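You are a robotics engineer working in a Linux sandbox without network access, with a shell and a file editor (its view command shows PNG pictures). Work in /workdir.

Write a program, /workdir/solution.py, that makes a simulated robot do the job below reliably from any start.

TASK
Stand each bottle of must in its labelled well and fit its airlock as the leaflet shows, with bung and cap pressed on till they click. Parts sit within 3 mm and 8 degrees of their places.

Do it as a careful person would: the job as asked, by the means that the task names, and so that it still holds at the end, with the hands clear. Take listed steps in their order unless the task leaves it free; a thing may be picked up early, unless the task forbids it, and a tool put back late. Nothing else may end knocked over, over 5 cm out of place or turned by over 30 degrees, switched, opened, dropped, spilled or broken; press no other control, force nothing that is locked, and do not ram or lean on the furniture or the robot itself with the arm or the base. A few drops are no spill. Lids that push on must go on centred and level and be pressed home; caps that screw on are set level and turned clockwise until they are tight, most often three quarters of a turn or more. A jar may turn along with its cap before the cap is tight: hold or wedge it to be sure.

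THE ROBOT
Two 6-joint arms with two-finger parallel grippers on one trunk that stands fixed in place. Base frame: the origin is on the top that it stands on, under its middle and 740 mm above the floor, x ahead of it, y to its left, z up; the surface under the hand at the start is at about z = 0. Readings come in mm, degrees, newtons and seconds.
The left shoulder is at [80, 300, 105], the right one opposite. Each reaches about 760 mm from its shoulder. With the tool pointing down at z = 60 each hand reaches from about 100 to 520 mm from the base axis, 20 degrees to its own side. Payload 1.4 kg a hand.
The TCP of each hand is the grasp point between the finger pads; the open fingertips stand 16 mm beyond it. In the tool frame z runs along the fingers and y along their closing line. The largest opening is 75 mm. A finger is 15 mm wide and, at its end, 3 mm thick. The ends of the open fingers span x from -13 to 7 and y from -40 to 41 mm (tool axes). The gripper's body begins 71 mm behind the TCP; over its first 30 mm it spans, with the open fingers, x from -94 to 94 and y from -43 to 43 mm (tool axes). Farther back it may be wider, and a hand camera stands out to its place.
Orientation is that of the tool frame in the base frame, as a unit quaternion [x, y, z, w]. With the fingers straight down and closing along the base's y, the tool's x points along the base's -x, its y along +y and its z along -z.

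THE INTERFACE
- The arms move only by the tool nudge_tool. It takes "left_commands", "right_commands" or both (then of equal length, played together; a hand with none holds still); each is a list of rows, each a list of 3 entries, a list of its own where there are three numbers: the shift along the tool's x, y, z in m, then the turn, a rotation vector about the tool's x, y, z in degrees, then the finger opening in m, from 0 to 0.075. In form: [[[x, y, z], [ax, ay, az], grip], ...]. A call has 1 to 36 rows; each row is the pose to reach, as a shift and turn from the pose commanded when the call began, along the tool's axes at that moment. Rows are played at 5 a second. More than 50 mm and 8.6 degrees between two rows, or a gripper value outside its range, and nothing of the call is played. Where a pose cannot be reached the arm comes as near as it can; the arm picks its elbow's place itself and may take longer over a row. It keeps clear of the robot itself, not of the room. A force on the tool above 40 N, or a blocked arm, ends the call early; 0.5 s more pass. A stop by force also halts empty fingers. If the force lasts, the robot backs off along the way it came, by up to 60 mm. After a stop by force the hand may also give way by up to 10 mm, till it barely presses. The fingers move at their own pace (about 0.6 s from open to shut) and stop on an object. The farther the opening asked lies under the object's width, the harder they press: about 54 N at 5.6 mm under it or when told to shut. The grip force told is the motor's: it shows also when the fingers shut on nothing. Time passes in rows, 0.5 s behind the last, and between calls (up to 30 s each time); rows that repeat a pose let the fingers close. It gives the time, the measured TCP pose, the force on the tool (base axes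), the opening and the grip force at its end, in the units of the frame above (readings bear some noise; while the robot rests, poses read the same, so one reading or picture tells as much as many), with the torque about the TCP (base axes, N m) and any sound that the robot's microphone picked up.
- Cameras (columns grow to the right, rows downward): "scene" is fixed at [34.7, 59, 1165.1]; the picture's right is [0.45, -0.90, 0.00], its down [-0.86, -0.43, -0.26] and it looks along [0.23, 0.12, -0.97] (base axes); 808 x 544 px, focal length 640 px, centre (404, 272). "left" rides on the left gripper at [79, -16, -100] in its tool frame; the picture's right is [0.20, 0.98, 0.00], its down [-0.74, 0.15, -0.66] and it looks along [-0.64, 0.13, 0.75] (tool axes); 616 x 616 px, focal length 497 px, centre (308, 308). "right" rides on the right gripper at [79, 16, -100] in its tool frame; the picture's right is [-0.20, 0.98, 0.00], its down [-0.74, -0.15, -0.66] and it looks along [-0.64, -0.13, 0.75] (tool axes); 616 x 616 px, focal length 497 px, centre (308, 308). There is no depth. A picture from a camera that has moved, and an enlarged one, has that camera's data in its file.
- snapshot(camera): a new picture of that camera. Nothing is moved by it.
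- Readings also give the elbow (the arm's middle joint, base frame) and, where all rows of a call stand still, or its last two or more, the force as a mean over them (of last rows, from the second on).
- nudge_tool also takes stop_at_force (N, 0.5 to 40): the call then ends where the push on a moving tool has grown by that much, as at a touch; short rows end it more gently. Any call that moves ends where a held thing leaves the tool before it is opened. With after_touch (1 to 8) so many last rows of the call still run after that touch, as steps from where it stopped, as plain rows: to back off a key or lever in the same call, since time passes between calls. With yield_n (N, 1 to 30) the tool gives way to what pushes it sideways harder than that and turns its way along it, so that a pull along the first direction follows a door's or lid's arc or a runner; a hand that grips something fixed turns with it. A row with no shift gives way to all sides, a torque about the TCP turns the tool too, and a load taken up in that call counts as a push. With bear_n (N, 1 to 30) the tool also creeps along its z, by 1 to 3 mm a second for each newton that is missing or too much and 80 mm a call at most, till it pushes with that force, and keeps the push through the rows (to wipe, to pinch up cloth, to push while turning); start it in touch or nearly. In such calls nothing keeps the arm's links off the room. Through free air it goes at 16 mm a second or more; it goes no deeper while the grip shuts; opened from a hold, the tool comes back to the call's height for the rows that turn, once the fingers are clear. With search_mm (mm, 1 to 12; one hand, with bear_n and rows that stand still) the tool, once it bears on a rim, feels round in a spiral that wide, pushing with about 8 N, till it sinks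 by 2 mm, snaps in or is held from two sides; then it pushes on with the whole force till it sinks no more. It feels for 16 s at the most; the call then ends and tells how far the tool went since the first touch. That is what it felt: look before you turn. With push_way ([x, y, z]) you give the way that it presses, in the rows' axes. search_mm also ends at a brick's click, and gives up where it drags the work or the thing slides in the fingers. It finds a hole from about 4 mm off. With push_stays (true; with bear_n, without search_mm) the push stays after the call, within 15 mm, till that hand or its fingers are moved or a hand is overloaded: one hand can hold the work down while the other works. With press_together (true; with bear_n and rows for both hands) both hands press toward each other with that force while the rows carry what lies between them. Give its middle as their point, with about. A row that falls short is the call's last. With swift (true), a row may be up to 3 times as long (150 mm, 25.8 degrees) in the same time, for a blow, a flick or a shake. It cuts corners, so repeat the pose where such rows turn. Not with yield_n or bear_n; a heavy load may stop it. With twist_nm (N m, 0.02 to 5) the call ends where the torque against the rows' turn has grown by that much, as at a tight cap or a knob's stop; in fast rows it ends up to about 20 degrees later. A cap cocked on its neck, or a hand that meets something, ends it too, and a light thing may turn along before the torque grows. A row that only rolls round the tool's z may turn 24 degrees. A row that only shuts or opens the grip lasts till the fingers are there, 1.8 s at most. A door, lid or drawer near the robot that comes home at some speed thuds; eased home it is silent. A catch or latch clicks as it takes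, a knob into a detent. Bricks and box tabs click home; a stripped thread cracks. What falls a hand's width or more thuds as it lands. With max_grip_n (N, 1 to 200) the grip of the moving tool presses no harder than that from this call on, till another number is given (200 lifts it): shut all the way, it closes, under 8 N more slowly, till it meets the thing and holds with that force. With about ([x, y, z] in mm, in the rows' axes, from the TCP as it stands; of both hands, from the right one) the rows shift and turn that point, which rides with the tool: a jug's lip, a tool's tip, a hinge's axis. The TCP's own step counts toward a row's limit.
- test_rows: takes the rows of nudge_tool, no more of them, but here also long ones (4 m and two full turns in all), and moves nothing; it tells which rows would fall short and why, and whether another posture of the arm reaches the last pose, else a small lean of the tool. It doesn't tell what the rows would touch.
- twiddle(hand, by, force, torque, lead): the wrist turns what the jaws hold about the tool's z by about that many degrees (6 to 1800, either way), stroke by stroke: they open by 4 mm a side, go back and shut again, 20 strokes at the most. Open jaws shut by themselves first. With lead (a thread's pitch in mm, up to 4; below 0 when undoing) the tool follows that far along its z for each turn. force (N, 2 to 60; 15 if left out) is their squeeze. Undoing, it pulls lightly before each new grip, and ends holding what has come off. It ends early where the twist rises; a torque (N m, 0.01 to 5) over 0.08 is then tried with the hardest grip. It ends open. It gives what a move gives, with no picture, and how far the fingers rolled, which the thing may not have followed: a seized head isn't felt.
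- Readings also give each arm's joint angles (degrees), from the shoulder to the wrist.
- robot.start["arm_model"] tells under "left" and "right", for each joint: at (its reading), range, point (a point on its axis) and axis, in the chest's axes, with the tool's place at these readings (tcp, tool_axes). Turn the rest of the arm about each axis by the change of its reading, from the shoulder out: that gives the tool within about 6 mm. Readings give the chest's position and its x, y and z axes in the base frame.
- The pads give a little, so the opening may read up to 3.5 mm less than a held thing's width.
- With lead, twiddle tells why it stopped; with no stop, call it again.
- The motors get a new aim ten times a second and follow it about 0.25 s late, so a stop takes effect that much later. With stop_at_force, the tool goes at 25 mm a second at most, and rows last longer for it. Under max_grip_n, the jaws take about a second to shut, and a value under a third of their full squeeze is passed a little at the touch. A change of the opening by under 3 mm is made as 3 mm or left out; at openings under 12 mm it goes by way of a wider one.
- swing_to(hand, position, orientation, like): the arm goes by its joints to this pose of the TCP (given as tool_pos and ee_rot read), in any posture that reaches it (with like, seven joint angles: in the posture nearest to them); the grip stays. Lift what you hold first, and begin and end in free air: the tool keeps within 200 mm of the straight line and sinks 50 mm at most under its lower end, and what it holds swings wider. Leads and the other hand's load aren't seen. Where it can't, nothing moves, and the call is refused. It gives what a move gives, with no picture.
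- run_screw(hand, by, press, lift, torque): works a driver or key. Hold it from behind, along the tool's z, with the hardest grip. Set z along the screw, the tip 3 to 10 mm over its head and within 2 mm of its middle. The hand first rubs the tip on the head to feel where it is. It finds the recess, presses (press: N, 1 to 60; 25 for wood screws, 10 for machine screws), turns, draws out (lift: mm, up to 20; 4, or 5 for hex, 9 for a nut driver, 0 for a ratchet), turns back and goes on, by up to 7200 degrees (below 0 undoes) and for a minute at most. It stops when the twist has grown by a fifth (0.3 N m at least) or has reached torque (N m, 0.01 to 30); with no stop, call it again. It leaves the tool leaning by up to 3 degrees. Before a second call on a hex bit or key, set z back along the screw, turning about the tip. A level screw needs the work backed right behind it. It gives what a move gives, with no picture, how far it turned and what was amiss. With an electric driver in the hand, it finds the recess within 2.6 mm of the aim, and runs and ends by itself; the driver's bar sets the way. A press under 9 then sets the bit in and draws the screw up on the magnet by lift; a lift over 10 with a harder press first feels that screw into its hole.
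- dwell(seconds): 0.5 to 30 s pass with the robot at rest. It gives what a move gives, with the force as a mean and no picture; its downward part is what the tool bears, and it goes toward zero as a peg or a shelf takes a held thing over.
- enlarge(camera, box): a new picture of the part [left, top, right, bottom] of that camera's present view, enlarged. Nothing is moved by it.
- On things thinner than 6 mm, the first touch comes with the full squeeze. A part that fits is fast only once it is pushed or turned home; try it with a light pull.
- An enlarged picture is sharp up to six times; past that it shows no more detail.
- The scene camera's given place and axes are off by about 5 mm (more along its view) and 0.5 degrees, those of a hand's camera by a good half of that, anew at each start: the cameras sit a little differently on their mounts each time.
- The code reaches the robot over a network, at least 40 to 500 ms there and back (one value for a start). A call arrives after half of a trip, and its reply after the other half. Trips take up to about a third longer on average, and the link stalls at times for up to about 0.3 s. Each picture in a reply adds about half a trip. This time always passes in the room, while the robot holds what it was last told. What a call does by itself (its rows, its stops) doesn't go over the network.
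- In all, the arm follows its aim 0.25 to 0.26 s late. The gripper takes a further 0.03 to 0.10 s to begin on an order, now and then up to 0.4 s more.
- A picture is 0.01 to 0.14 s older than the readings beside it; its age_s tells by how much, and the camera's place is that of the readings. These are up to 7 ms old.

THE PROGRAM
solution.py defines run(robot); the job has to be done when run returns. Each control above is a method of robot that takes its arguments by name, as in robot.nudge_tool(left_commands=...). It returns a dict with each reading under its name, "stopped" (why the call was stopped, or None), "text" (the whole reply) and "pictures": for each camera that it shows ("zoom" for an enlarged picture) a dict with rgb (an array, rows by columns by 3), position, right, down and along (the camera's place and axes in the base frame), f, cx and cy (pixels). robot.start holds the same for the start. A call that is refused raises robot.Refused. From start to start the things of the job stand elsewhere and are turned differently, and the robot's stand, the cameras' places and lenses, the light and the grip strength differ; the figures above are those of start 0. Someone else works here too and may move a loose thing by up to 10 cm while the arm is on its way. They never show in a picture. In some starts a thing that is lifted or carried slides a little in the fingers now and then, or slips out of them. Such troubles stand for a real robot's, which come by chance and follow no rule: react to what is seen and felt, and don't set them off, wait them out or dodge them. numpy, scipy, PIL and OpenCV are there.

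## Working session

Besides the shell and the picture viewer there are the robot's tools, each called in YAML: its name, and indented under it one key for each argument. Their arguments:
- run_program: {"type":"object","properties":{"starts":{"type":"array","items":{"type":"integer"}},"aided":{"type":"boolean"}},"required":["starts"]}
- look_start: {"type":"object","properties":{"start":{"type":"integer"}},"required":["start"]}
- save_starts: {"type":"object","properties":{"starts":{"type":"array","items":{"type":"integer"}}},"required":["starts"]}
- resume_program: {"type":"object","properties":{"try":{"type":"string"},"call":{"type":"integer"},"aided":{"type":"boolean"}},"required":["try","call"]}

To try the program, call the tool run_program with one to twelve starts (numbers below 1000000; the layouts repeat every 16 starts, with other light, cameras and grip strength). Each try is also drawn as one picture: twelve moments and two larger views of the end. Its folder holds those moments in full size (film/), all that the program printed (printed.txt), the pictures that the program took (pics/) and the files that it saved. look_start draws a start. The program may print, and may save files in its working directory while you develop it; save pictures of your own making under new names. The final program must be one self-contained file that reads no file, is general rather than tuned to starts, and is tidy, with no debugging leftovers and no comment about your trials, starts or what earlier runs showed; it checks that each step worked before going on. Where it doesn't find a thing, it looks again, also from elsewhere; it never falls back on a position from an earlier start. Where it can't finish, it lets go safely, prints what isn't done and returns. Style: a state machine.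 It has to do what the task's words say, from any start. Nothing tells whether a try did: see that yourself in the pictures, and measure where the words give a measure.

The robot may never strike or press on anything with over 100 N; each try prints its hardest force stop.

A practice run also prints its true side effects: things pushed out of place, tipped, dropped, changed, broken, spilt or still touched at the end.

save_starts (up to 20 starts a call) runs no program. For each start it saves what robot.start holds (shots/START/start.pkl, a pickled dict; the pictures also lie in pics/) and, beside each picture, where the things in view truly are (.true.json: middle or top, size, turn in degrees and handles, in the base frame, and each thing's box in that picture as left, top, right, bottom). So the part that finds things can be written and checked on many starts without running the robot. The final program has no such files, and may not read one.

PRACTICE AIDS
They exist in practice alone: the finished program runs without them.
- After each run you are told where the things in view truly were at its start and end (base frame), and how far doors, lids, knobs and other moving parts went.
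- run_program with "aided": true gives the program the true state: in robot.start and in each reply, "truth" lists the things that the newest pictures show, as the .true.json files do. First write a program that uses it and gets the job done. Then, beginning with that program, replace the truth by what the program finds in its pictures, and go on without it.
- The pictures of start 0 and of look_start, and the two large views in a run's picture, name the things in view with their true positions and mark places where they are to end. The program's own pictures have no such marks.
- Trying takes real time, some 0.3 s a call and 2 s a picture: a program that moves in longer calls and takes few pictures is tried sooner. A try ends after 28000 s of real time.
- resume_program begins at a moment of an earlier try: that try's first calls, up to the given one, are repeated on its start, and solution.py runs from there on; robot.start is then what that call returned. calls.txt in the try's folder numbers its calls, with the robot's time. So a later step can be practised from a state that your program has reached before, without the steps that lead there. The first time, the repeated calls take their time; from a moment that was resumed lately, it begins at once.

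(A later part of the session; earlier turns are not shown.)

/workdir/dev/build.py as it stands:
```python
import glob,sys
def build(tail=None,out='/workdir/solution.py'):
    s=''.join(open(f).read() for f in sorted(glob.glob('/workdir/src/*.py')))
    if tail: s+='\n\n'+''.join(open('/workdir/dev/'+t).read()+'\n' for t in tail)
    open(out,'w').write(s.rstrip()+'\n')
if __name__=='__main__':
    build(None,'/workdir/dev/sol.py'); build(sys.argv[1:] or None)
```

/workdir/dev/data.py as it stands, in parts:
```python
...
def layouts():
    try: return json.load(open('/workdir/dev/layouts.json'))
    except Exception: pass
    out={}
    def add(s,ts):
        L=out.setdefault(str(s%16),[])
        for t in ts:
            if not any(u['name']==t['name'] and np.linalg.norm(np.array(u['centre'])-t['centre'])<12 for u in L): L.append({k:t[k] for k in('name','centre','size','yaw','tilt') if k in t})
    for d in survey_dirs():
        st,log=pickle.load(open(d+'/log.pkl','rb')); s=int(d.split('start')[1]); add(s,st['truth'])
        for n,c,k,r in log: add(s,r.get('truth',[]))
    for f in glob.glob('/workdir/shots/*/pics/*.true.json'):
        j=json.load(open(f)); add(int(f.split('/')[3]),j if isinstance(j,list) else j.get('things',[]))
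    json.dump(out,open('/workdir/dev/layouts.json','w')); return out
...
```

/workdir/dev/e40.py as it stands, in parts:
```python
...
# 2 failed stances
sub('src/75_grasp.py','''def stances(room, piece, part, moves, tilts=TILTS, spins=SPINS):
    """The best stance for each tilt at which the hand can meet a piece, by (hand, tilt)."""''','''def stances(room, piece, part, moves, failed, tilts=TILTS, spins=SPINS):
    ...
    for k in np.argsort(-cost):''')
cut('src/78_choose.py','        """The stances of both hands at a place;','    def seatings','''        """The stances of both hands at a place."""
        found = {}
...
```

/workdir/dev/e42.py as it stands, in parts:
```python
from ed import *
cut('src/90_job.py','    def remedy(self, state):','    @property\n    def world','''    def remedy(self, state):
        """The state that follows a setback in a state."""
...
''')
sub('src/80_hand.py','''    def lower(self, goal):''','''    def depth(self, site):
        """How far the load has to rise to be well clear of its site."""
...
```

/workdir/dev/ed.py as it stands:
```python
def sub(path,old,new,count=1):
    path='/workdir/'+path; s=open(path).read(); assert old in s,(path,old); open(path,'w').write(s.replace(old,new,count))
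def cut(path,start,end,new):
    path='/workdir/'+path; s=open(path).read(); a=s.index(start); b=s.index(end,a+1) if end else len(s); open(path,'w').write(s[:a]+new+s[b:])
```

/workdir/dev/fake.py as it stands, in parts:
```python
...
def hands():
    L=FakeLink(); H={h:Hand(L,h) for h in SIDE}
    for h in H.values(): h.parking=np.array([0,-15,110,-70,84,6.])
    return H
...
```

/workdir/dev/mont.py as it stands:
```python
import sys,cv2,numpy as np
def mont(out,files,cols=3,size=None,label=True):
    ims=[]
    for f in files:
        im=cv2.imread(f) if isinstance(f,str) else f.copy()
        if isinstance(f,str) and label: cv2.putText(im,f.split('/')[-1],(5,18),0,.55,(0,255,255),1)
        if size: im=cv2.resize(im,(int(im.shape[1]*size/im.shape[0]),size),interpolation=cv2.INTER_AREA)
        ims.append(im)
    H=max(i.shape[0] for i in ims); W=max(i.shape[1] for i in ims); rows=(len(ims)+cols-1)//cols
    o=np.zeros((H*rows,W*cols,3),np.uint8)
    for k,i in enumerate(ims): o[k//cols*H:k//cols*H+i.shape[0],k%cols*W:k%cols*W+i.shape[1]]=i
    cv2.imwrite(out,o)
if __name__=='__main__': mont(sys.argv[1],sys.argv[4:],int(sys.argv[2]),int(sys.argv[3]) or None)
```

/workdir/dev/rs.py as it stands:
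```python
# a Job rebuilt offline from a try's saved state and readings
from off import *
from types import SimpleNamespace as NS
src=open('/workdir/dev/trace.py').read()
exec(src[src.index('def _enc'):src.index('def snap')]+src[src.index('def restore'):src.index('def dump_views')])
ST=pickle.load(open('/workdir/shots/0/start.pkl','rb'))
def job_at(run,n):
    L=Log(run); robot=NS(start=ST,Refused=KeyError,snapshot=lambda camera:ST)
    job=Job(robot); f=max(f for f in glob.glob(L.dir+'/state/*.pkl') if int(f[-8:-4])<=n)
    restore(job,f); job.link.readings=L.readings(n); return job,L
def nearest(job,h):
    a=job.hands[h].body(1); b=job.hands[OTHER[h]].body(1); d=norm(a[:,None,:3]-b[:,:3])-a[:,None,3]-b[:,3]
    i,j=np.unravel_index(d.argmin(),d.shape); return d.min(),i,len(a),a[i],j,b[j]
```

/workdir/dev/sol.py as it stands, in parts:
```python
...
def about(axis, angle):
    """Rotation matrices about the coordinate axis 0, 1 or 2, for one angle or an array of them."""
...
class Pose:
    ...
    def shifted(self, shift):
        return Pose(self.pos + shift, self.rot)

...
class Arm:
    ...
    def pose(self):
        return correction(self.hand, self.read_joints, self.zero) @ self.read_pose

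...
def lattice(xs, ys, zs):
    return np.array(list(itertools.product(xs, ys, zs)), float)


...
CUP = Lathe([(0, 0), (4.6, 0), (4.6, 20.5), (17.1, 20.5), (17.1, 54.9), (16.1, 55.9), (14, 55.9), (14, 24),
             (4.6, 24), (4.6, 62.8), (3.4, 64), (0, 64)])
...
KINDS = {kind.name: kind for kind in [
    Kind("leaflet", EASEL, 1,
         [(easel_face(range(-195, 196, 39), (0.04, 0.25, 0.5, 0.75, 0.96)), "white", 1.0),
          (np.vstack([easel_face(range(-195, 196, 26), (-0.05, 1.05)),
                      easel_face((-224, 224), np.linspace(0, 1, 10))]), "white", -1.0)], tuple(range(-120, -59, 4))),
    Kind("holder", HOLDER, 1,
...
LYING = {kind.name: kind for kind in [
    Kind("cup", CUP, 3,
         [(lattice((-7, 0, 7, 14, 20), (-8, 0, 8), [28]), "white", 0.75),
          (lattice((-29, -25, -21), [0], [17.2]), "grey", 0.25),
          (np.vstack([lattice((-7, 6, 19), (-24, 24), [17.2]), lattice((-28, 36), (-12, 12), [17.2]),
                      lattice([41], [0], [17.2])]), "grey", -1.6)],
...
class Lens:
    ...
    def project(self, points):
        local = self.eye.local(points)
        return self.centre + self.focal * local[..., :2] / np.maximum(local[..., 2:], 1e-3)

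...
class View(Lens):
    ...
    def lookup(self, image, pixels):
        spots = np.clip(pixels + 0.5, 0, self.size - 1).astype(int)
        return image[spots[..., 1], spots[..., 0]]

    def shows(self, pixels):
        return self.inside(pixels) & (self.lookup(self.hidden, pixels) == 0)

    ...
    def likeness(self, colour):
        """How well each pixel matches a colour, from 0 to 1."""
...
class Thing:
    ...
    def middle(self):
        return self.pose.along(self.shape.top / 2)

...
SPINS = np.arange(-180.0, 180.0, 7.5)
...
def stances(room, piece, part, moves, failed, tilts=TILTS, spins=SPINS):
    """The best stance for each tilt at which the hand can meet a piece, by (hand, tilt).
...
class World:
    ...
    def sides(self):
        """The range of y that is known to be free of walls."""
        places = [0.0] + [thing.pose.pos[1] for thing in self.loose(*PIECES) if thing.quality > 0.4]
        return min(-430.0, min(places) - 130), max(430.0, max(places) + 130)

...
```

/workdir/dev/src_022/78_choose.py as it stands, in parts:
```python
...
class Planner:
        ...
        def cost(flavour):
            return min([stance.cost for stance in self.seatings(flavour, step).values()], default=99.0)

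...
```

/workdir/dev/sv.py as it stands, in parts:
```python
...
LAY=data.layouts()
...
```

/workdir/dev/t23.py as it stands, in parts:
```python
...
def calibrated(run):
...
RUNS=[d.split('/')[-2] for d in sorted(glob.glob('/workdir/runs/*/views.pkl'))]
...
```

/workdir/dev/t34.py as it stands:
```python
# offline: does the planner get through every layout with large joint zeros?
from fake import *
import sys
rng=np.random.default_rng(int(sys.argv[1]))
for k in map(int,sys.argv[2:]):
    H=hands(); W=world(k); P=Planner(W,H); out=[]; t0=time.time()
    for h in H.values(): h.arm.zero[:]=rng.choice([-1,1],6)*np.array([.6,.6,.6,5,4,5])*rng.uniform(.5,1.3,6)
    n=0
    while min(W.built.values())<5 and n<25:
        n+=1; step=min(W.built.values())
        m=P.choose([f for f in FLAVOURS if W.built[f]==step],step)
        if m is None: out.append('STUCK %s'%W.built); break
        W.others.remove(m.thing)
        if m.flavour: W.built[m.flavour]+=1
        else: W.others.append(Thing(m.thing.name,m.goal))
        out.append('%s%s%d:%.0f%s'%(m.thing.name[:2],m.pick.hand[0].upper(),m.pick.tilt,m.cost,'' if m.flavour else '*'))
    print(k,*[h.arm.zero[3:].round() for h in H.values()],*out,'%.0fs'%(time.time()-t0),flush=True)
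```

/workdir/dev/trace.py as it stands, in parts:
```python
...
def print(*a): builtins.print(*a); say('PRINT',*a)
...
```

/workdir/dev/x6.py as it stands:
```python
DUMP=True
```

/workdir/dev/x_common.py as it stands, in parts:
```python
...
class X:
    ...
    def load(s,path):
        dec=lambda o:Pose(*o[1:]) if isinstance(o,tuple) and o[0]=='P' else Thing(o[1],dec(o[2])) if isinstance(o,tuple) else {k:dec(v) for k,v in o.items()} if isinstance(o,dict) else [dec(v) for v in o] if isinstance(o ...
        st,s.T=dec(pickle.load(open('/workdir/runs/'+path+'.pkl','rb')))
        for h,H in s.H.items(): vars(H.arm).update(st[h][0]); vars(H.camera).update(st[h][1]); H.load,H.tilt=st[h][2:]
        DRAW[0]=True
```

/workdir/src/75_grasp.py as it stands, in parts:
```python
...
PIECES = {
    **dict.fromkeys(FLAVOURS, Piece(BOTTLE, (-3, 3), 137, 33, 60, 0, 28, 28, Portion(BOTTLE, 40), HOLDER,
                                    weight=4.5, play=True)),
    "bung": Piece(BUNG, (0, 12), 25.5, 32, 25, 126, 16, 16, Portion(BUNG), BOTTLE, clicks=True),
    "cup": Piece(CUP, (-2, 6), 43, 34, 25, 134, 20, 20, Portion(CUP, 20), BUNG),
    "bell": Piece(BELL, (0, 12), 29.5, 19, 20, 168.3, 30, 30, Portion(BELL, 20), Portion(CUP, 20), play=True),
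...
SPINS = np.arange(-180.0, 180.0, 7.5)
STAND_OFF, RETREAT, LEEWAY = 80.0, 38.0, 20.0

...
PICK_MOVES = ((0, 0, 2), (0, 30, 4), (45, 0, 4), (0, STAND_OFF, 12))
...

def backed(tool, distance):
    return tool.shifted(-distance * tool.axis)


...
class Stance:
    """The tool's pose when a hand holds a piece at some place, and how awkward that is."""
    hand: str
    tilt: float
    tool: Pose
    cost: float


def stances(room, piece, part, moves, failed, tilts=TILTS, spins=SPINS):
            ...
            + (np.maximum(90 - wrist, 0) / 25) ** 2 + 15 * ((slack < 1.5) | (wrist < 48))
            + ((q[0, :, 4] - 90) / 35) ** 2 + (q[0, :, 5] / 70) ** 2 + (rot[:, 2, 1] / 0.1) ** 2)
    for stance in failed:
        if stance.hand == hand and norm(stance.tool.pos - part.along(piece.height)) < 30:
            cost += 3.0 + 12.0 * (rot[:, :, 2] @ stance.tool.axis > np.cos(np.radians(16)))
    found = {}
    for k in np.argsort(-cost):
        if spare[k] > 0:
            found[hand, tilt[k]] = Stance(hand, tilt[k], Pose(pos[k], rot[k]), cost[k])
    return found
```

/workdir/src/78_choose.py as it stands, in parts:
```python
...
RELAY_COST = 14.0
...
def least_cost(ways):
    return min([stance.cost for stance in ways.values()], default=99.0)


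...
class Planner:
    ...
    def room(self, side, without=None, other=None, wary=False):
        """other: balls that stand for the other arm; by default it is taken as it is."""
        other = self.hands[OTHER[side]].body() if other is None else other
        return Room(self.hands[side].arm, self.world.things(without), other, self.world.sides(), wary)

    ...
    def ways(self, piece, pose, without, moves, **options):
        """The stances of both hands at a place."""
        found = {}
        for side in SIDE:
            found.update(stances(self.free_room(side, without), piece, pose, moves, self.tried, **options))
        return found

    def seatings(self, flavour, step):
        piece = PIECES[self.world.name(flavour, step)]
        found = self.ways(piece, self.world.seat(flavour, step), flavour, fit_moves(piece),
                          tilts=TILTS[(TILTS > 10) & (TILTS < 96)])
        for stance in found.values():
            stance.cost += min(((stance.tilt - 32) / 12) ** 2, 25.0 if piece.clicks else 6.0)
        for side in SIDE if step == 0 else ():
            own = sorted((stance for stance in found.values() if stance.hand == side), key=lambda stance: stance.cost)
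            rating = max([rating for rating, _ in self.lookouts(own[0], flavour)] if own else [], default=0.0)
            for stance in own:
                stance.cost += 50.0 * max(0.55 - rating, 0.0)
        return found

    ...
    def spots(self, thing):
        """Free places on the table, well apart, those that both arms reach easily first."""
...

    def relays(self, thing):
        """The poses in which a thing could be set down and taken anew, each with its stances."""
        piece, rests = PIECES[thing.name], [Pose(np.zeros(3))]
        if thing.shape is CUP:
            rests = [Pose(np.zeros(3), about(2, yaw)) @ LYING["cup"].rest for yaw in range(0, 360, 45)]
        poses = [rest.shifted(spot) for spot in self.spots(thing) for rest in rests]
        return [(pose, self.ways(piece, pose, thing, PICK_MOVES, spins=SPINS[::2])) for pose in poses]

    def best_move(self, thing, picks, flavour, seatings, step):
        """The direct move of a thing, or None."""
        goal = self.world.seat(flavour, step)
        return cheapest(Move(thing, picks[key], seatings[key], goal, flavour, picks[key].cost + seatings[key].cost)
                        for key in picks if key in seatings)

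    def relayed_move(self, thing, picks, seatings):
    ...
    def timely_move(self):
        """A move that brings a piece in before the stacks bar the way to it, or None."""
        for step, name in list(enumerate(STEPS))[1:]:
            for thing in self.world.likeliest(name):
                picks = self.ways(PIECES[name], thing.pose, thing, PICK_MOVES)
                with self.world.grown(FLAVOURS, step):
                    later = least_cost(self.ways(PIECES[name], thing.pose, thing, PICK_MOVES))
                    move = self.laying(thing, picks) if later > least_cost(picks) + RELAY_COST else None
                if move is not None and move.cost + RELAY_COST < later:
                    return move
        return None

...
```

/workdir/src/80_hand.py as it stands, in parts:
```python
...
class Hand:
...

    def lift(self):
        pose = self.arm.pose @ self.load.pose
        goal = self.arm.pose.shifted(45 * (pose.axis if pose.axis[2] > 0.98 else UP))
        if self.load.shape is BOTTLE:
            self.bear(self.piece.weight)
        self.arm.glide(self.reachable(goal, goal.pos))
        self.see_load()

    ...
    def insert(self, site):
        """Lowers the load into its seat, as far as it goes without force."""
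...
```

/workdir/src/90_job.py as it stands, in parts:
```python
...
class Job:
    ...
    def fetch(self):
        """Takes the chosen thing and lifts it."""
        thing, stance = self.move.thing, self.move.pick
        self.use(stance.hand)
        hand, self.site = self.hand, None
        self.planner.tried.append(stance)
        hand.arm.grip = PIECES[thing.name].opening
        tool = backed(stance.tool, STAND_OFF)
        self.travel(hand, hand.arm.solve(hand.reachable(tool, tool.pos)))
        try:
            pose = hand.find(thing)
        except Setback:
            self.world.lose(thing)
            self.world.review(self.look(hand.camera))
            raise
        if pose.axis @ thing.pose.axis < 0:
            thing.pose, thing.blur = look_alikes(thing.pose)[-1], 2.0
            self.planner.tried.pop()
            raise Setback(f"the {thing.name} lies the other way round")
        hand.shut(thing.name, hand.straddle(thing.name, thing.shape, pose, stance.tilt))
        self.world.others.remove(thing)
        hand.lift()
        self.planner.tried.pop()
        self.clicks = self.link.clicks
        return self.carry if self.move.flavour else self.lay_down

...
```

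```bash
cd /workdir && export OMP_NUM_THREADS=1 OPENBLAS_NUM_THREADS=1 && python3 - <<'E'
import sys; sys.path.insert(0,'dev')
from ed import *
cut('src/75_grasp.py','STAND_OFF, RETREAT','def backed','''STAND_OFF, CLOSE_OFF, RETREAT, LEEWAY = 80.0, 45.0, 38.0, 20.0


def pick_moves(stand_off):
    """The tool's ways from a stance: (up, back along the fingers, gap needed there)."""
    return (0, 0, 2), (0, 30, 4), (0.5 * stand_off + 5, 0, 4), (0, stand_off, 0.15 * stand_off)


def fit_moves(piece):
    return (0, 0, 3), (0, RETREAT, 4), (piece.clear + 5, 0, 4), (piece.clear + LEEWAY, 0, 10)


''')
sub('src/75_grasp.py','''    """The tool's pose when a hand holds a piece at some place, and how awkward that is."""
    hand: str
    tilt: float
    tool: Pose
    cost: float
''','''    """The tool's pose when a hand holds a piece at some place, how awkward that is,
    and how far there is room for the hand above and behind it."""
    hand: str
    tilt: float
    tool: Pose
    cost: float
    above: float
    behind: float
''')
sub('src/75_grasp.py','Pose(pos[k], rot[k]), cost[k])','Pose(pos[k], rot[k]), cost[k], *moves[:, :2].max(0))')
sub('src/78_choose.py','''    def seatings(self''','''    def picks(self, thing):
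        """The stances in which a thing can be taken; where they are all poor, also those with little room."""
        piece = PIECES[thing.name]
        found = self.ways(piece, thing.pose, thing, pick_moves(STAND_OFF))
        if least_cost(found) > RELAY_COST:
            for key, stance in self.ways(piece, thing.pose, thing, pick_moves(CLOSE_OFF)).items():
                stance.cost += 6.0
                found[key] = min(found.get(key, stance), stance, key=lambda option: option.cost)
        return found

    def seatings(self''')
sub('src/78_choose.py','self.ways(piece, pose, thing, PICK_MOVES, spins','self.ways(piece, pose, thing, pick_moves(STAND_OFF), spins')
sub('src/78_choose.py','self.ways(PIECES[name], thing.pose, thing, PICK_MOVES)','self.picks(thing)',9)
sub('src/90_job.py','tool = backed(stance.tool, STAND_OFF)','tool = backed(stance.tool, stance.behind)')
sub('src/90_job.py','hand.lift()','hand.lift(stance.above)')
sub('src/80_hand.py','def lift(self):','def lift(self, height):')
sub('src/80_hand.py','shifted(45 * (pose.axis','shifted(height * (pose.axis')
E
grep -n PICK_MOVES src/*.py; python3 dev/build.py devlog.py trace.py; (for s in 1 2 3; do python3 dev/t34.py $s 5 5; done > v/a.txt & for s in 1 2 3; do python3 dev/t34.py $s 13 13; done  > v/b.txt; wait); cat v/a.txt v/b.txt
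```

```text
5 [ 6. -3. -5.] [4. 2. 4.] plR77:9 grL35:0 quR28:0 buL35:0 buL35:0 buL35:0 cuR28:1 cuR28:1 cuR-42:58* cuL56:9 beR35:0 beR35:0 beR35:0 caR35:0 caR35:0 caR35:0 22s
5 [-6. -4.  5.] [-6. -4.  6.] plR77:9 grL35:0 quR35:0 buL35:0 buL35:0 buR28:0 cuR28:1 cuR28:2 STUCK {'plum': 3, 'grape': 3, 'quince': 2} 17s
5 [-3. -2.  4.] [ 5. -5. -5.] plR77:9 grL35:0 quR28:0 buL35:0 buL35:0 buR28:0 cuR28:1 cuR28:1 cuR-42:58* cuL56:9 beR35:0 beR35:0 beR35:0 caR35:0 caR35:0 caR35:0 23s
5 [-4. -5. -4.] [-6. -4. -4.] plR77:9 grL35:0 quR28:0 buL35:0 buL35:0 buR28:0 cuR28:1 cuR28:1 STUCK {'plum': 3, 'grape': 3, 'quince': 2} 17s
5 [-4. -3.  5.] [-6.  3.  5.] plR77:9 grL35:0 quR35:0 buL35:0 buL35:0 buR28:0 cuR28:2 cuR28:2 STUCK {'plum': 3, 'grape': 3, 'quince': 2} 16s
5 [-6.  4. -4.] [-6. -3.  5.] plR77:13 grL35:0 quR35:0 buL35:0 buL35:0 buL35:0 cuR28:1 cuR28:1 STUCK {'plum': 3, 'grape': 3, 'quince': 2} 16s
13 [ 6. -3. -5.] [4. 2. 4.] plL35:0 quL35:0 grL35:0 buL28:0 buL35:3 buR49:3 cuL35:0 cuL35:0 STUCK {'plum': 3, 'grape': 2, 'quince': 3} 16s
13 [-6. -4.  5.] [-6. -4.  6.] plL35:0 quL35:0 grL35:0 buL28:0 buL35:3 buR49:3 cuL35:0 cuL35:0 STUCK {'plum': 3, 'grape': 2, 'quince': 3} 16s
13 [-3. -2.  4.] [ 5. -5. -5.] plL35:0 quL35:0 grL35:0 buL28:0 buL35:3 buR49:3 cuL35:0 cuL35:0 STUCK {'plum': 3, 'grape': 2, 'quince': 3} 18s
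13 [-4. -5. -4.] [-6. -4. -4.] plL35:0 quL35:0 grL35:0 buL28:0 buL35:3 buR49:3 cuL35:0 cuL35:0 cuR-42:69* cuR56:9 beL35:1 beL35:1 beR35:0 caL42:1 caR35:0 caR35:2 22s
13 [-4. -3.  5.] [-6.  3.  5.] plL35:0 quL35:0 grL35:0 buL28:0 buL35:3 buR49:3 cuL35:0 cuL35:0 STUCK {'plum': 3, 'grape': 2, 'quince': 3} 17s
13 [-6.  4. -4.] [-6. -3.  5.] plL35:0 quL35:0 grL35:0 buL28:0 buL35:3 buR49:3 cuL35:0 cuL35:0 cuL-49:63* cuR91:9 beL35:1 beR35:0 beL35:0 caL42:1 caR35:0 caR42:2 22s
```

```bash
cd /workdir && export OMP_NUM_THREADS=1 OPENBLAS_NUM_THREADS=1 && python3 - <<'E'
import sys; sys.path.insert(0,'dev')
from ed import *
cut('src/78_choose.py','    def relays(self','    def best_move','''    def relays(self, thing):
        """The poses in which a thing could be set down and taken anew, each with its stances.
        A cup is safer lying than standing on its stem."""
        piece, rests, found = PIECES[thing.name], [Pose(np.zeros(3))], []
        if thing.shape is CUP:
            rests += [Pose(np.zeros(3), about(2, yaw)) @ LYING["cup"].rest for yaw in range(0, 360, 45)]
        for spot, rest in itertools.product(self.spots(thing), rests):
            ways = self.ways(piece, rest.shifted(spot), thing, pick_moves(STAND_OFF), spins=SPINS[::2])
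            for stance in ways.values():
                stance.cost += 6.0 * (thing.shape is CUP and rest is rests[0])
            found.append((rest.shifted(spot), ways))
        return found

''')
E
python3 dev/build.py devlog.py trace.py; (for s in 1 2 3; do python3 dev/t34.py $s 5 5; done > v/a.txt & for s in 1 2 3; do python3 dev/t34.py $s 13 13; done  > v/b.txt; wait); cat v/a.txt v/b.txt | sed 's/ pl.* cuR28:[12] cuR28:[12]//; s/ pl.* cuL35:0 cuL35:0//; s/ be.*//'
```

```text
5 [ 6. -3. -5.] [4. 2. 4.] cuR-28:45* cuR35:1
5 [-6. -4.  5.] [-6. -4.  6.] cuR-21:49* cuR35:1
5 [-3. -2.  4.] [ 5. -5. -5.] cuR-28:45* cuR28:0
5 [-4. -5. -4.] [-6. -4. -4.] cuR-21:48* cuR35:1
5 [-4. -3.  5.] [-6.  3.  5.] cuR-21:69* cuR35:2
5 [-6.  4. -4.] [-6. -3.  5.] cuR-21:50* cuR35:1
13 [ 6. -3. -5.] [4. 2. 4.] cuR-7:41* cuL28:0
13 [-6. -4.  5.] [-6. -4.  6.] cuR-14:41* cuR35:0
13 [-3. -2.  4.] [ 5. -5. -5.] cuR-7:41* cuL35:0
13 [-4. -5. -4.] [-6. -4. -4.] cuR-14:40* cuR35:0
13 [-4. -3.  5.] [-6.  3.  5.] cuR-14:43* cuR35:0
13 [-6.  4. -4.] [-6. -3.  5.] cuR-14:41* cuL35:0
```

```bash
cd /workdir && python3 dev/build.py devlog.py trace.py x6.py; df -h /workdir | tail -1
```

```text
/dev/vda        252G  8.2G   73G  11% /
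```

run_program:
  starts: [69,77,64,72,73,79]

```text
start 69: the program ran to its end; ended at 1789 s after 896 calls; force stops 0; side effects: none; picture: runs/041_start69/film.png
truly, at the start (base frame, mm): bottle holder middle [256.0, -52.0, 19.0], turned -20.0 degrees; plum must bottle middle [207.0, 289.0, 71.0], turned 127.0 degrees; airlock cup middle [236.0, -277.0, 32.0], turned 98.0 degrees; airlock bell middle [276.0, -183.0, 17.0], turned -92.0 degrees; grape must bottle middle [443.0, 400.0, 71.0], turned -159.0 degrees; airlock cup middle [208.0, -399.0, 32.0], turned -6.0 degrees; airlock bell middle [544.0, -444.0, 17.0], turned -109.0 degrees; quince must bottle middle [197.0, 110.0, 71.0], turned 112.0 degrees; airlock cup middle [150.0, -275.0, 32.0], turned 118.0 degrees; airlock bell middle [318.0, -234.0, 17.0], turned -7.0 degrees; rubber bung middle [403.0, 198.0, 14.0], turned 34.0 degrees; airlock cap middle [286.0, -535.0, 12.0], turned -93.0 degrees; rubber bung middle [317.0, 132.0, 14.0], turned -2.0 degrees; airlock cap middle [305.0, -453.0, 12.0], turned 156.0 degrees; rubber bung middle [400.0, 125.0, 14.0], turned -81.0 degrees; airlock cap middle [351.0, -357.0, 12.0], turned 36.0 degrees
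truly, at the end (base frame, mm): bottle holder middle [256.0, -53.0, 19.0], turned -20.0 degrees; plum must bottle middle [165.0, -20.0, 81.0], turned 79.0 degrees; airlock cup middle [166.0, -20.0, 176.0], turned -172.0 degrees; airlock bell middle [166.0, -19.0, 195.0], turned -26.0 degrees; grape must bottle middle [255.0, -53.0, 81.0], turned 128.0 degrees; airlock cup middle [347.0, -86.0, 176.0], turned 60.0 degrees; quince must bottle middle [346.0, -86.0, 81.0], turned 112.0 degrees; airlock cup middle [255.0, -52.0, 176.0], turned 153.0 degrees; airlock bell middle [255.0, -53.0, 195.0], turned -16.0 degrees; airlock cap middle [166.0, -20.0, 204.0], turned 19.0 degrees; rubber bung middle [255.0, -53.0, 150.0], turned -27.0 degrees; airlock cap middle [255.0, -52.0, 204.0], turned -113.0 degrees; rubber bung middle [346.0, -86.0, 150.0], turned -101.0 degrees; airlock cap middle [347.0, -86.0, 204.0], turned 47.0 degrees
All three airlocks are fitted.

start 77: the program ran to its end; ended at 1764 s after 951 calls; force stops 0; side effects: none; picture: runs/041_start77/film.png
truly, at the start (base frame, mm): bottle holder middle [295.0, 54.0, 19.0], turned -85.0 degrees; plum must bottle middle [273.0, 397.0, 71.0], turned 60.0 degrees; airlock cup middle [228.0, -206.0, 32.0], turned 74.0 degrees; airlock bell middle [433.0, -438.0, 17.0], turned 47.0 degrees; grape must bottle middle [214.0, 547.0, 71.0], turned 116.0 degrees; airlock cup middle [532.0, 56.0, 32.0], turned 160.0 degrees; airlock bell middle [187.0, -29.0, 17.0], turned 78.0 degrees; quince must bottle middle [496.0, 151.0, 71.0], turned -178.0 degrees; airlock cup middle [160.0, -286.0, 32.0], turned 16.0 degrees; airlock bell middle [230.0, -128.0, 17.0], turned -96.0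 degrees; rubber bung middle [447.0, 247.0, 14.0], turned -147.0 degrees; airlock cap middle [344.0, -141.0, 12.0], turned -104.0 degrees; rubber bung middle [396.0, 95.0, 14.0], turned 159.0 degrees; airlock cap middle [508.0, -76.0, 12.0], turned 89.0 degrees; rubber bung middle [181.0, 211.0, 14.0], turned -28.0 degrees; airlock cap middle [227.0, -483.0, 12.0], turned 72.0 degrees
truly, at the end (base frame, mm): bottle holder middle [295.0, 54.0, 19.0], turned -85.0 degrees; plum must bottle middle [287.0, 148.0, 81.0], turned 2.0 degrees; airlock cup middle [287.0, 149.0, 176.0], turned 111.0 degrees; grape must bottle middle [293.0, 53.0, 81.0], turned 13.0 degrees; airlock cup middle [301.0, -43.0, 176.0], turned 136.0 degrees; quince must bottle middle [301.0, -43.0, 81.0], turned 149.0 degrees; airlock cup middle [293.0, 53.0, 176.0], turned -18.0 degrees; rubber bung middle [287.0, 148.0, 150.0], turned -180.0 degrees; airlock cap middle [293.0, 53.0, 204.0], turned -134.0 degrees; airlock cap middle [287.0, 149.0, 204.0], turned 95.0 degrees; rubber bung middle [293.0, 53.0, 150.0], turned -54.0 degrees; airlock cap middle [301.0, -43.0, 204.0], turned -174.0 degrees
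All three airlocks are fitted.

start 64: the program ran to its end; ended at 471 s after 227 calls; force stops 0; side effects: none; picture: runs/041_start64/film.png
truly, at the start (base frame, mm): bottle holder middle [294.0, 241.0, 19.0], turned 76.0 degrees; plum must bottle middle [368.0, -8.0, 71.0], turned -62.0 degrees; airlock cup middle [169.0, -84.0, 32.0], turned 111.0 degrees; airlock bell middle [215.0, 55.0, 17.0], turned 24.0 degrees; grape must bottle middle [486.0, 436.0, 71.0], turned 124.0 degrees; airlock cup middle [323.0, -251.0, 32.0], turned 118.0 degrees; airlock bell middle [392.0, -212.0, 17.0], turned 153.0 degrees; quince must bottle middle [308.0, 494.0, 71.0], turned -150.0 degrees; airlock cup middle [540.0, -229.0, 17.0], turned -141.0 degrees; airlock bell middle [524.0, -177.0, 17.0], turned 77.0 degrees; rubber bung middle [470.0, 218.0, 14.0], turned 75.0 degrees; airlock cap middle [261.0, -76.0, 12.0], turned -95.0 degrees; airlock cap middle [599.0, -41.0, 12.0], turned -127.0 degrees; rubber bung middle [408.0, 464.0, 14.0], turned -148.0 degrees; airlock cap middle [263.0, -421.0, 12.0], turned 29.0 degrees; airlock holder middle [451.0, -237.0, 15.0], turned -92.0 degrees
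truly, at the end (base frame, mm): bottle holder middle [294.0, 241.0, 19.0], turned 76.0 degrees; plum must bottle middle [270.0, 147.0, 81.0], turned -54.0 degrees; airlock cup middle [169.0, -84.0, 32.0], turned 111.0 degrees; airlock bell middle [215.0, 55.0, 17.0], turned 24.0 degrees; grape must bottle middle [486.0, 436.0, 71.0], turned 124.0 degrees; airlock cup middle [323.0, -251.0, 32.0], turned 118.0 degrees; airlock bell middle [392.0, -212.0, 17.0], turned 153.0 degrees; quince must bottle middle [317.0, 333.0, 81.0], turned 178.0 degrees; airlock cup middle [540.0, -229.0, 17.0], turned -141.0 degrees; airlock bell middle [524.0, -177.0, 17.0], turned 77.0 degrees; rubber bung middle [470.0, 218.0, 14.0], turned 75.0 degrees; airlock cap middle [261.0, -76.0, 12.0], turned -95.0 degrees; airlock cap middle [599.0, -41.0, 12.0], turned -127.0 degrees; airlock cap middle [263.0, -421.0, 12.0], turned 29.0 degrees
Not done: the plum must lacks: bung, cup, bell, cap; the grape must lacks: place in its well, bung, cup, bell, cap; the quince must lacks: bung, cup, bell, cap

start 72: the program ran to its end; ended at 1901 s after 979 calls; force stops 0; side effects: none; picture: runs/041_start72/film.png
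truly, at the start (base frame, mm): bottle holder middle [168.0, 0.0, 19.0], turned 85.0 degrees; plum must bottle middle [377.0, 227.0, 71.0], turned -60.0 degrees; airlock cup middle [559.0, -285.0, 32.0], turned 109.0 degrees; airlock bell middle [382.0, -178.0, 17.0], turned 42.0 degrees; grape must bottle middle [443.0, 29.0, 71.0], turned -133.0 degrees; airlock cup middle [501.0, -53.0, 32.0], turned 96.0 degrees; airlock bell middle [271.0, -116.0, 17.0], turned 46.0 degrees; quince must bottle middle [313.0, 60.0, 71.0], turned 154.0 degrees; airlock cup middle [503.0, -267.0, 17.0], turned 142.0 degrees; airlock bell middle [529.0, -468.0, 17.0], turned -164.0 degrees; rubber bung middle [66.0, 77.0, 14.0], turned -54.0 degrees; airlock cap middle [358.0, -509.0, 12.0], turned -51.0 degrees; rubber bung middle [369.0, 145.0, 14.0], turned -62.0 degrees; airlock cap middle [243.0, -245.0, 12.0], turned -67.0 degrees; rubber bung middle [161.0, 226.0, 14.0], turned 173.0 degrees; airlock cap middle [245.0, -497.0, 12.0], turned 53.0 degrees
truly, at the end (base frame, mm): bottle holder middle [168.0, 0.0, 19.0], turned 85.0 degrees; plum must bottle middle [161.0, -94.0, 81.0], turned -70.0 degrees; grape must bottle middle [166.0, -1.0, 81.0], turned -164.0 degrees; quince must bottle middle [175.0, 94.0, 81.0], turned 101.0 degrees; airlock cup middle [161.0, -94.0, 176.0], turned -38.0 degrees; rubber bung middle [161.0, -94.0, 150.0], turned 10.0 degrees; airlock cap middle [166.0, -2.0, 204.0], turned 54.0 degrees; airlock cap middle [161.0, -94.0, 204.0], turned -48.0 degrees; airlock cap middle [175.0, 94.0, 204.0], turned -172.0 degrees
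All three airlocks are fitted.

start 73: the program ran to its end; ended at 1488 s after 856 calls; force stops 0; side effects: none; picture: runs/041_start73/film.png
truly, at the start (base frame, mm): bottle holder middle [301.0, 77.0, 19.0], turned 72.0 degrees; plum must bottle middle [428.0, 436.0, 71.0], turned 16.0 degrees; airlock cup middle [386.0, -152.0, 32.0], turned 125.0 degrees; grape must bottle middle [179.0, 319.0, 71.0], turned 89.0 degrees; airlock cup middle [626.0, -254.0, 32.0], turned -172.0 degrees; airlock bell middle [347.0, -218.0, 17.0], turned 135.0 degrees; quince must bottle middle [456.0, 63.0, 71.0], turned 168.0 degrees; airlock cup middle [449.0, -104.0, 32.0], turned -152.0 degrees; airlock bell middle [371.0, -469.0, 17.0], turned 121.0 degrees; rubber bung middle [138.0, -8.0, 14.0], turned 8.0 degrees; airlock cap middle [187.0, -298.0, 12.0], turned -16.0 degrees; rubber bung middle [275.0, 404.0, 14.0], turned -89.0 degrees; airlock cap middle [256.0, -215.0, 12.0], turned -24.0 degrees; rubber bung middle [372.0, 303.0, 14.0], turned 138.0 degrees; airlock cap middle [256.0, -302.0, 12.0], turned -122.0 degrees; airlock holder middle [440.0, -320.0, 15.0], turned -90.0 degrees
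truly, at the end (base frame, mm): bottle holder middle [301.0, 77.0, 19.0], turned 72.0 degrees; plum must bottle middle [273.0, -14.0, 81.0], turned -57.0 degrees; airlock cup middle [329.0, 167.0, 176.0], turned 134.0 degrees; grape must bottle middle [300.0, 75.0, 81.0], turned 24.0 degrees; airlock cup middle [272.0, -14.0, 176.0], turned -128.0 degrees; quince must bottle middle [329.0, 167.0, 81.0], turned 179.0 degrees; airlock cup middle [300.0, 75.0, 176.0], turned -121.0 degrees; rubber bung middle [300.0, 75.0, 150.0], turned -10.0 degrees; airlock cap middle [272.0, -14.0, 204.0], turned 76.0 degrees; rubber bung middle [273.0, -14.0, 150.0], turned 171.0 degrees; airlock cap middle [329.0, 167.0, 204.0], turned 25.0 degrees; rubber bung middle [329.0, 167.0, 150.0], turned 117.0 degrees; airlock cap middle [300.0, 75.0, 204.0], turned -11.0 degrees
All three airlocks are fitted.

start 79: the program ran to its end; ended at 1696 s after 1015 calls; force stops 0; side effects: none; picture: runs/041_start79/film.png
truly, at the start (base frame, mm): bottle holder middle [216.0, 226.0, 19.0], turned -88.0 degrees; plum must bottle middle [352.0, 527.0, 71.0], turned 51.0 degrees; airlock cup middle [443.0, 157.0, 17.0], turned -26.0 degrees; airlock bell middle [400.0, 291.0, 17.0], turned -79.0 degrees; grape must bottle middle [427.0, 806.0, 71.0], turned 49.0 degrees; airlock cup middle [413.0, 53.0, 40.0], turned 142.0 degrees; airlock bell middle [143.0, 21.0, 17.0], turned 22.0 degrees; quince must bottle middle [434.0, 673.0, 71.0], turned 69.0 degrees; airlock cup middle [228.0, -146.0, 32.0], turned 157.0 degrees; airlock bell middle [308.0, -21.0, 17.0], turned 96.0 degrees; rubber bung middle [279.0, 781.0, 14.0], turned -99.0 degrees; airlock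 cap middle [214.0, -7.0, 12.0], turned -36.0 degrees; rubber bung middle [217.0, 745.0, 14.0], turned 35.0 degrees; airlock cap middle [629.0, 56.0, 12.0], turned 133.0 degrees; rubber bung middle [129.0, 483.0, 14.0], turned 172.0 degrees; airlock cap middle [348.0, 186.0, 12.0], turned -120.0 degrees
truly, at the end (base frame, mm): bottle holder middle [216.0, 226.0, 19.0], turned -88.0 degrees; plum must bottle middle [211.0, 322.0, 81.0], turned 36.0 degrees; airlock cup middle [220.0, 128.0, 176.0], turned -10.0 degrees; grape must bottle middle [217.0, 224.0, 81.0], turned -23.0 degrees; airlock cup middle [217.0, 224.0, 176.0], turned 156.0 degrees; quince must bottle middle [220.0, 128.0, 81.0], turned -29.0 degrees; rubber bung middle [217.0, 224.0, 150.0], turned 168.0 degrees; airlock cap middle [220.0, 128.0, 204.0], turned -43.0 degrees; airlock cap middle [217.0, 224.0, 204.0], turned 143.0 degrees; rubber bung middle [220.0, 128.0, 150.0], turned 63.0 degrees; airlock cap middle [211.0, 322.0, 204.0], turned -53.0 degrees
Setback in insert: the right hand does not get where it is sent
All three airlocks are fitted.
```

```bash
cd /workdir; grep -h "PRINT" runs/041_start*/dev.txt | cut -c1-150; grep -v "    fit\|trim\|measure\|beside" runs/041_start64/dev.txt | cut -c1-260 | tail -60
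```

```text
[227] PRINT Not done: the plum must lacks: bung, cup, bell, cap; the grape must lacks: place in its well, bung, cup, bell, cap; the quince must lacks:
[896] PRINT All three airlocks are fitted.
[979] PRINT All three airlocks are fitted.
[856] PRINT All three airlocks are fitted.
[951] PRINT All three airlocks are fitted.
[752] PRINT Setback in insert: the right hand does not get where it is sent
[1015] PRINT All three airlocks are fitted.
[63]   wells {}
[63]   wells {}
[63]   wells {}
[63]   wells {}
[64] STATE choose t=150
[69]   map + leaflet(540,588)0.43 plum(371,-8)0.74 quince(305,484)0.71 bung(472,218)0.94 bung(156,447)0.91 cup~(541,-231)0.49 cap(261,-77)0.95 - leaflet(540,600) plum(279,528) quince(315,504) cup(575,394) missing ['bung']
[69] STATE read_wells t=150
[75]   map +  -  missing ['bung']
[75]   wells {}
[80]   map +  -  missing ['bung']
[80]   wells {'plum': -96.0, 'grape': 0.0, 'quince': 96.0}
[81] STATE choose t=185
[86]   map +  -  missing ['bung']
[86]   MOVE plum [371.  -9.  71.] left tilt 35 cost 0.0+0.1 -> plum [273. 148.  10.]
[86] STATE fetch t=185
[88]   flavour plum [[0.44, 0.0, 0.0], [0.45, 0.0, 0.0]]
[88]   FOUND plum [-0.9 -1.4  0.2] lean [0.6 0.3] blur 12.2
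[102]   shut 32.0 54.0 lever [-3.21  0.    2.29]
[105] STATE carry t=229
[108] STATE insert t=242
[118] STATE centre t=257
[127] STATE release t=272
[130] STATE verify t=276
[131]   INSPECT plum [-1.05  0.22  1.12] [ 0.76 -0.03] ang 0.6 True
[132] STATE choose t=284
[137]   map +  - plum(371,-8) missing ['bung']
[137]   MOVE quince [306. 485.  71.] left tilt 35 cost 0.0+0.1 -> quince [321. 334.  10.]
[137] STATE fetch t=284
[139]   flavour quince [[0.0, 0.0, 0.45], [0.18, 0.0, 0.27]]
[139]   FOUND quince [ 3.6 11.7 -0.7] lean [ 0.7 -0.1] blur 9.3
[150]   shut 32.4 54.1 lever [-2.97 -0.    2.43]
[153] STATE carry t=318
[156] STATE insert t=332
[172] STATE centre t=356
[178] STATE release t=366
[181] STATE verify t=370
[182]   INSPECT quince [-0.01  0.63  0.39] [0.43 0.58] ang 0.6 True
[183] STATE choose t=379
[188]   map +  - quince(305,484) missing ['bung']
[188]   MOVE None
[188] STATE search t=379
[194]   map +  -  missing ['bung']
[195] STATE choose t=407
[200]   map +  -  missing ['bung']
[200]   MOVE None
[200] STATE search t=407
[204]   map +  -  missing ['bung']
[205] STATE choose t=426
[210]   map +  -  missing ['bung']
[210]   MOVE None
[210] STATE search t=426
[215]   map +  -  missing ['bung']
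[216] STATE choose t=449
[221]   map +  -  missing ['bung']
[221]   MOVE None
[221] STATE search t=449
[226]   map +  -  missing ['bung']
[227] STATE choose t=471
[227] STATE finish t=471
[227] PRINT Not done: the plum must lacks: bung, cup, bell, cap; the grape must lacks: place in its well, bung, cup, bell, cap; the quince must lacks: bung, cup, bell, cap
```

```bash
cd /workdir && export OMP_NUM_THREADS=1 OPENBLAS_NUM_THREADS=1 && head -22 runs/041_start64/dev.txt | grep -v "    fit" | cut -c1-420; cat > dev/t48.py <<'E'
from rs import *
import sys
job,L=job_at(sys.argv[1],int(sys.argv[2])); W=job.world
print([(t.name,t.middle.round().tolist(),round(t.quality,2),round(t.blur)) for t in W.others], W.sides(), [h.arm.zero for h in job.hands.values()])
E
python3 dev/t48.py 041_start64 188 | sed 's/np.float64//g'; ls runs/041_start64/map
```

```text
[2] STATE prepare t=0
[4]   calib 0.975 [  80.15  -17.22 -101.87]
[7]   calib 0.8625 [ 76.49  18.77 -99.03]
[9]   calib 0.8875 [ 76.6   18.82 -99.67]
[9] STATE survey t=21
[14]   map + holder(298,246)0.85 leaflet(540,600)0.36 rack(451,-238)0.71 plum(279,528)0.18 grape(486,433)0.51 quince(315,504)0.70 cup(325,-248)0.67 cup(171,-79)0.55 cup~(575,394)0.32 bell(218,59)0.95 bell(527,-174)0.95 bell(393,-209)0.38 cap(263,-419)0.95 cap(602,-38)0.85 -  missing ['plum', 'bung', 'cap']
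[20]   map +  -  missing ['plum', 'bung', 'cap']
[20] STATE explore t=30
[63] STATE calibrate t=121
[63]   ADJUST [ 0.6 -0.1 -4.9 -0.1  0.  -0. ] [ 0.6 -0.2 -0.2  2.   2.  -4. ] [ 0.2 -0.2 -0.   3.3  0.5  0.9] [14, 13, 2, 8, 4, 8, 1, 5, 2, 8, 5, 5]
[63]   ADJUST [ 1.2 -0.2 -2.7 -0.1  0.  -0.1] [ 0.6 -0.  -0.   1.8  2.1 -4.3] [ 0.1 -0.  -0.   3.3  0.6  0.7] [14, 14, 2, 10, 4, 9, 2, 7, 2, 8, 5, 5]
[63]   wells {}
[63]   wells {}
[63]   wells {}
[63]   wells {}
[63]   wells {}
[('leaflet', [540.0, 588.0, 132.0], (0.43), 16), ('rack', [452.0, -239.0, 4.0], (0.77), 5), ('grape', [485.0, 426.0, 71.0], (0.54), 10), ('bung', [157.0, 448.0, 14.0], (0.91), 7), ('bung', [473.0, 218.0, 14.0], (0.47), 9), ('cup', [325.0, -252.0, 32.0], (0.92), 5), ('cup', [171.0, -84.0, 32.0], (0.65), 5), ('cup', [542.0, -231.0, 17.0], (0.49), 10), ('bell', [217.0, 55.0, 17.0], (0.95), 6), ('bell', [527.0, -178.0, 17.0], (0.95), 6), ('bell', [393.0, -214.0, 17.0], (0.95), 5), ('cap', [264.0, -423.0, 12.0], (0.95), 4), ('cap', [262.0, -77.0, 12.0], (0.95), 8), ('cap', [602.0, -43.0, 12.0], (0.95), 7)] ((-552.69950836317), (577.8239179669073)) [array([ 0.63, -0.04, -0.04,  1.75,  2.05, -4.3 ]), array([ 0.13, -0.02, -0.02,  3.32,  0.65,  0.71])]
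0014.jpg
0020.jpg
0069.jpg
0075.jpg
0080.jpg
0086.jpg
0137.jpg
0188.jpg
0194.jpg
0200.jpg
0204.jpg
0210.jpg
0215.jpg
0221.jpg
0226.jpg
```

View /workdir/runs/041_start64/map/0188.jpg

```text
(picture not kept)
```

```bash
cd /workdir && export OMP_NUM_THREADS=1 OPENBLAS_NUM_THREADS=1 && python3 - <<'E'
import sys; sys.path.insert(0,'dev')
import sv
for k in range(16):
    L=sv.LAY[str(k)]; l=[u for u in L if u['name']=='leaflet']; h=[u for u in L if u['name']=='bottle holder'][0]
    print(k,[(u['centre'],u['yaw'],u['size']) for u in l],h['centre'],round(max(u['centre'][1] for u in L)),round(min(u['centre'][1] for u in L)))
E
cat dev/t23.py | head -60; ls runs/*/views.pkl; cat dev/vw.py
```

```text
0 [] [294.0, 241.0, 19.0] 494 -421
1 [] [299.0, 87.0, 19.0] 395 -460
2 [] [282.0, 137.0, 19.0] 513 -383
3 [([676.0, -124.0, 133.0], -100.0, [420.0, 193.0, 265.0])] [210.0, -116.0, 19.0] 245 -714
4 [([712.0, -3.0, 133.0], -88.0, [420.0, 193.0, 265.0])] [297.0, -27.0, 19.0] 425 -527
5 [([610.0, -105.0, 133.0], -87.0, [420.0, 193.0, 265.0])] [256.0, -52.0, 19.0] 400 -535
6 [([653.0, 267.0, 133.0], -95.0, [420.0, 193.0, 265.0])] [349.0, 186.0, 19.0] 647 -281
7 [([708.0, 190.0, 133.0], -89.0, [420.0, 193.0, 265.0])] [374.0, 202.0, 19.0] 636 -204
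8 [([672.0, -14.0, 133.0], -82.0, [420.0, 193.0, 265.0])] [168.0, 0.0, 19.0] 227 -509
9 [] [301.0, 77.0, 19.0] 436 -469
10 [([691.0, 108.0, 133.0], -97.0, [420.0, 193.0, 265.0])] [307.0, 204.0, 19.0] 561 -264
11 [([677.0, -101.0, 133.0], -87.0, [420.0, 193.0, 265.0])] [315.0, 1.0, 19.0] 339 -471
12 [([692.0, 65.0, 133.0], -85.0, [420.0, 193.0, 265.0])] [294.0, -24.0, 19.0] 378 -494
13 [([671.0, -5.0, 133.0], -90.0, [420.0, 193.0, 265.0])] [295.0, 54.0, 19.0] 547 -483
14 [] [310.0, -200.0, 19.0] 106 -671
15 [([703.0, 400.0, 133.0], -90.0, [420.0, 193.0, 265.0])] [216.0, 226.0, 19.0] 806 -146
# collects tones at true places in hand views
from vw import *
import os
def calibrated(run):
    cams,V,st=load_views(run); d=glob.glob('/workdir/runs/%s*'%run)[0]
    if os.path.exists(d+'/err.pkl'):
        for c,e in zip(cams,pickle.load(open(d+'/err.pkl','rb'))): c.error[:]=e
        for v in V: v.eye=v.camera.corrected(v,v.camera.error)
    else:
        W=World()
        for _ in range(2):
            for v in V: W.spot(v)
            adjust(cams,V)
        pickle.dump([c.error for c in cams],open(d+'/err.pkl','wb'))
    return cams,V,st
def true_things(st):
    out=[]
    for u in truth(st):
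        t=Thing(u.name,u.pose)
        if u.name=='cup' and u.middle[2]<25: t.pose=Pose(u.middle*[1,1,0],about(2,u.yaw))@LYING['cup'].rest
        out.append(t)
    return out
RUNS=[d.split('/')[-2] for d in sorted(glob.glob('/workdir/runs/*/views.pkl'))]
if __name__=='__main__':
  rows=[]
  for run in RUNS:
    cams,V,st=calibrated(run); T=true_things(st)
    for iv,v in enumerate(V):
        tn=tone(v.rgb,v.table_colour())
        for t in T:
            if t.name in('leaflet',) or t.lying: continue
            pts=np.vstack(t.hulls())
            if not v.covers(t.middle[None])[0] and t.name!='holder': continue
            with v.masking():
                v.hide(hulls_of([o for o in T if o is not t and o.name not in('leaflet','rack') and norm(o.middle-v.eye.pos)<norm(t.middle-v.eye.pos)]),2)
                if v.shows(v.project(pts)).mean()<.4: continue
                r=locate(v,t.shape,t.pose,14,3)
                if r.support<.5 or r.sight<.4: continue
                K=KINDS[t.name]; yaw=heading(r.pose.rot[:,0]) if K.yaws else heading(r.pose.pos-v.eye.pos)
                for points,colour,w in K.probes:
                    if w<0: continue
                    px=v.project(r.pose.pos+points@about(2,yaw).T); px=px[v.shows(px)]
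                    if len(px)>2: rows.append((run,iv,v.close,t.name,colour,v.lookup(tn,px),v.lookup(v.rgb,px),v.table_colour(),r.support,(r.pose.along(t.shape.pivot)-t.pose.along(t.shape.pivot))))
    print(run,len(rows),flush=True)
  pickle.dump(rows,open('/workdir/dev/tones.pkl','wb'))
runs/033_start35/views.pkl
runs/034_start50/views.pkl
runs/034_start52/views.pkl
runs/034_start59/views.pkl
runs/034_start61/views.pkl
runs/038_start48/views.pkl
runs/038_start51/views.pkl
runs/038_start55/views.pkl
runs/038_start56/views.pkl
runs/038_start57/views.pkl
runs/038_start63/views.pkl
runs/041_start64/views.pkl
runs/041_start69/views.pkl
runs/041_start72/views.pkl
runs/041_start73/views.pkl
runs/041_start77/views.pkl
runs/041_start79/views.pkl
from off import *
import sv
from types import SimpleNamespace as NS
def dec(o): return Pose(*o[1:])
class HC(HandCamera):
    def __init__(s,h): s.arm=NS(hand=h); s.error=np.zeros(6)
def load_views(run):
    d=glob.glob('/workdir/runs/%s*'%run)[0]; cams={'scene':SceneCamera(None),'left':HC('left'),'right':HC('right')}; V=[]
    for r in pickle.load(open(d+'/views.pkl','rb')):
        f,c,size=r['optics']; v=View({'rgb':r['rgb'],'f':f,'cx':c[0]+.5,'cy':c[1]+.5},cams[r['src']],dec(r['told']),r['joints'])
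        v.rgb=r['rgb'].astype(np.float32); v.hidden=np.unpackbits(r['hidden'])[:size[0]*size[1]].reshape(size[::-1]).copy(); v.src=r['src']; V.append(v)
    return list(cams.values()),V,int(d.split('start')[1])
def pic(v,things=(),size=None,gain=1.2):
    im=np.clip(v.rgb[...,::-1]*gain,0,255).astype(np.uint8); im[v.hidden>0]=im[v.hidden>0]//4*3
    for t in things:
        px=traced(v,t.shape,t.pose,max(6/v.scale(t.pose.pos),.3))[1]
        for p in px[v.shows(px)]: cv2.circle(im,tuple(np.round(p*8).astype(int).tolist()),8,(0,255,0),-1,cv2.LINE_AA,3)
    if v.close: im=im[::-1,::-1].copy()
    for t in things:
        p=v.project(t.middle); p=v.size-p if v.close else p
        cv2.putText(im,'%s%.1f'%(t.name[:3],t.quality),(int(p[0]),int(p[1])),0,.9,(0,255,255),2)
    return im
def found(v): return [replace(t,pose=v.eye@t.pose) for t in v.found]
def truth(start):
    out=[]
    for u in sv.LAY[str(start%16)]:
        n=sv.NM[u['name']]; c=np.array(u['centre']); lying=c[2]<u['size'][2]/2-5
        out.append(NS(name=n,middle=c,yaw=u['yaw'],lying=lying,pose=Pose(c-[0,0,u['size'][2]/2],about(2,u['yaw']))))
    return out
if __name__=='__main__':
    cams,V,st=load_views(sys.argv[1]); W=World()
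    if len(sys.argv)>2:
        for v in V: W.spot(v)
        adjust(cams,V)
    for v in V: W.spot(v)
    sheet([pic(v,found(v)) for v in V if v.close],5,380); sheet([pic(v,found(v)) for v in V if not v.close],1,1300,'/workdir/v/b.png')
```

```bash
cd /workdir && export OMP_NUM_THREADS=1 OPENBLAS_NUM_THREADS=1 && cat > dev/t49.py <<'E'
from t23 import *
import time
LEAF={}
for f in glob.glob('/workdir/shots/*/pics/*.true.json'):
    for u in json.load(open(f)) if isinstance(json.load(open(f)),list) else json.load(open(f))['things']:
        if u['name']=='leaflet': LEAF[int(f.split('/')[3])%16]=(u.get('centre') or u.get('middle'),u.get('yaw',u.get('turn')))
LEAF[0]=([669,233,133],-94)
print(sorted(LEAF))
def scores(views):
    places=lattice(range(560,780,15),range(-510,620,15),range(-105,-74,5)); turns=about(2,places[:,2]).swapaxes(1,2); org=places*[1,1,0]
    out=[]
    for v in views:
        row=[]
        for pts,col,w in KINDS['leaflet'].probes:
            P=org[:,None]+pts@turns; px=v.project(P); sh=v.shows(px)
            row.append([sh.sum(1),(v.lookup(v.likeness('white'),px)*sh).sum(1),(v.lookup(v.likeness('table'),px)*sh).sum(1)])
        out.append(row); v.maps.clear()
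    return places,np.array(out,np.float32)
R={}
for run in RUNS[int(sys.argv[1])::2]:
    cams,V,st=calibrated(run); t=time.time(); places,S=scores(V); R[run]=(places,S,[v.close for v in V],LEAF.get(st%16)); print(run,time.time()-t,flush=True)
pickle.dump(R,open('/workdir/v/leaf%s.pkl'%sys.argv[1],'wb'))
E
python3 dev/t49.py 0 > v/a.txt 2>&1 & python3 dev/t49.py 1 > v/b.txt 2>&1; wait; tail -3 v/a.txt v/b.txt; head -1 v/a.txt
```

```text
[0, 6, 9, 12]tail: option used in invalid context -- 3
```

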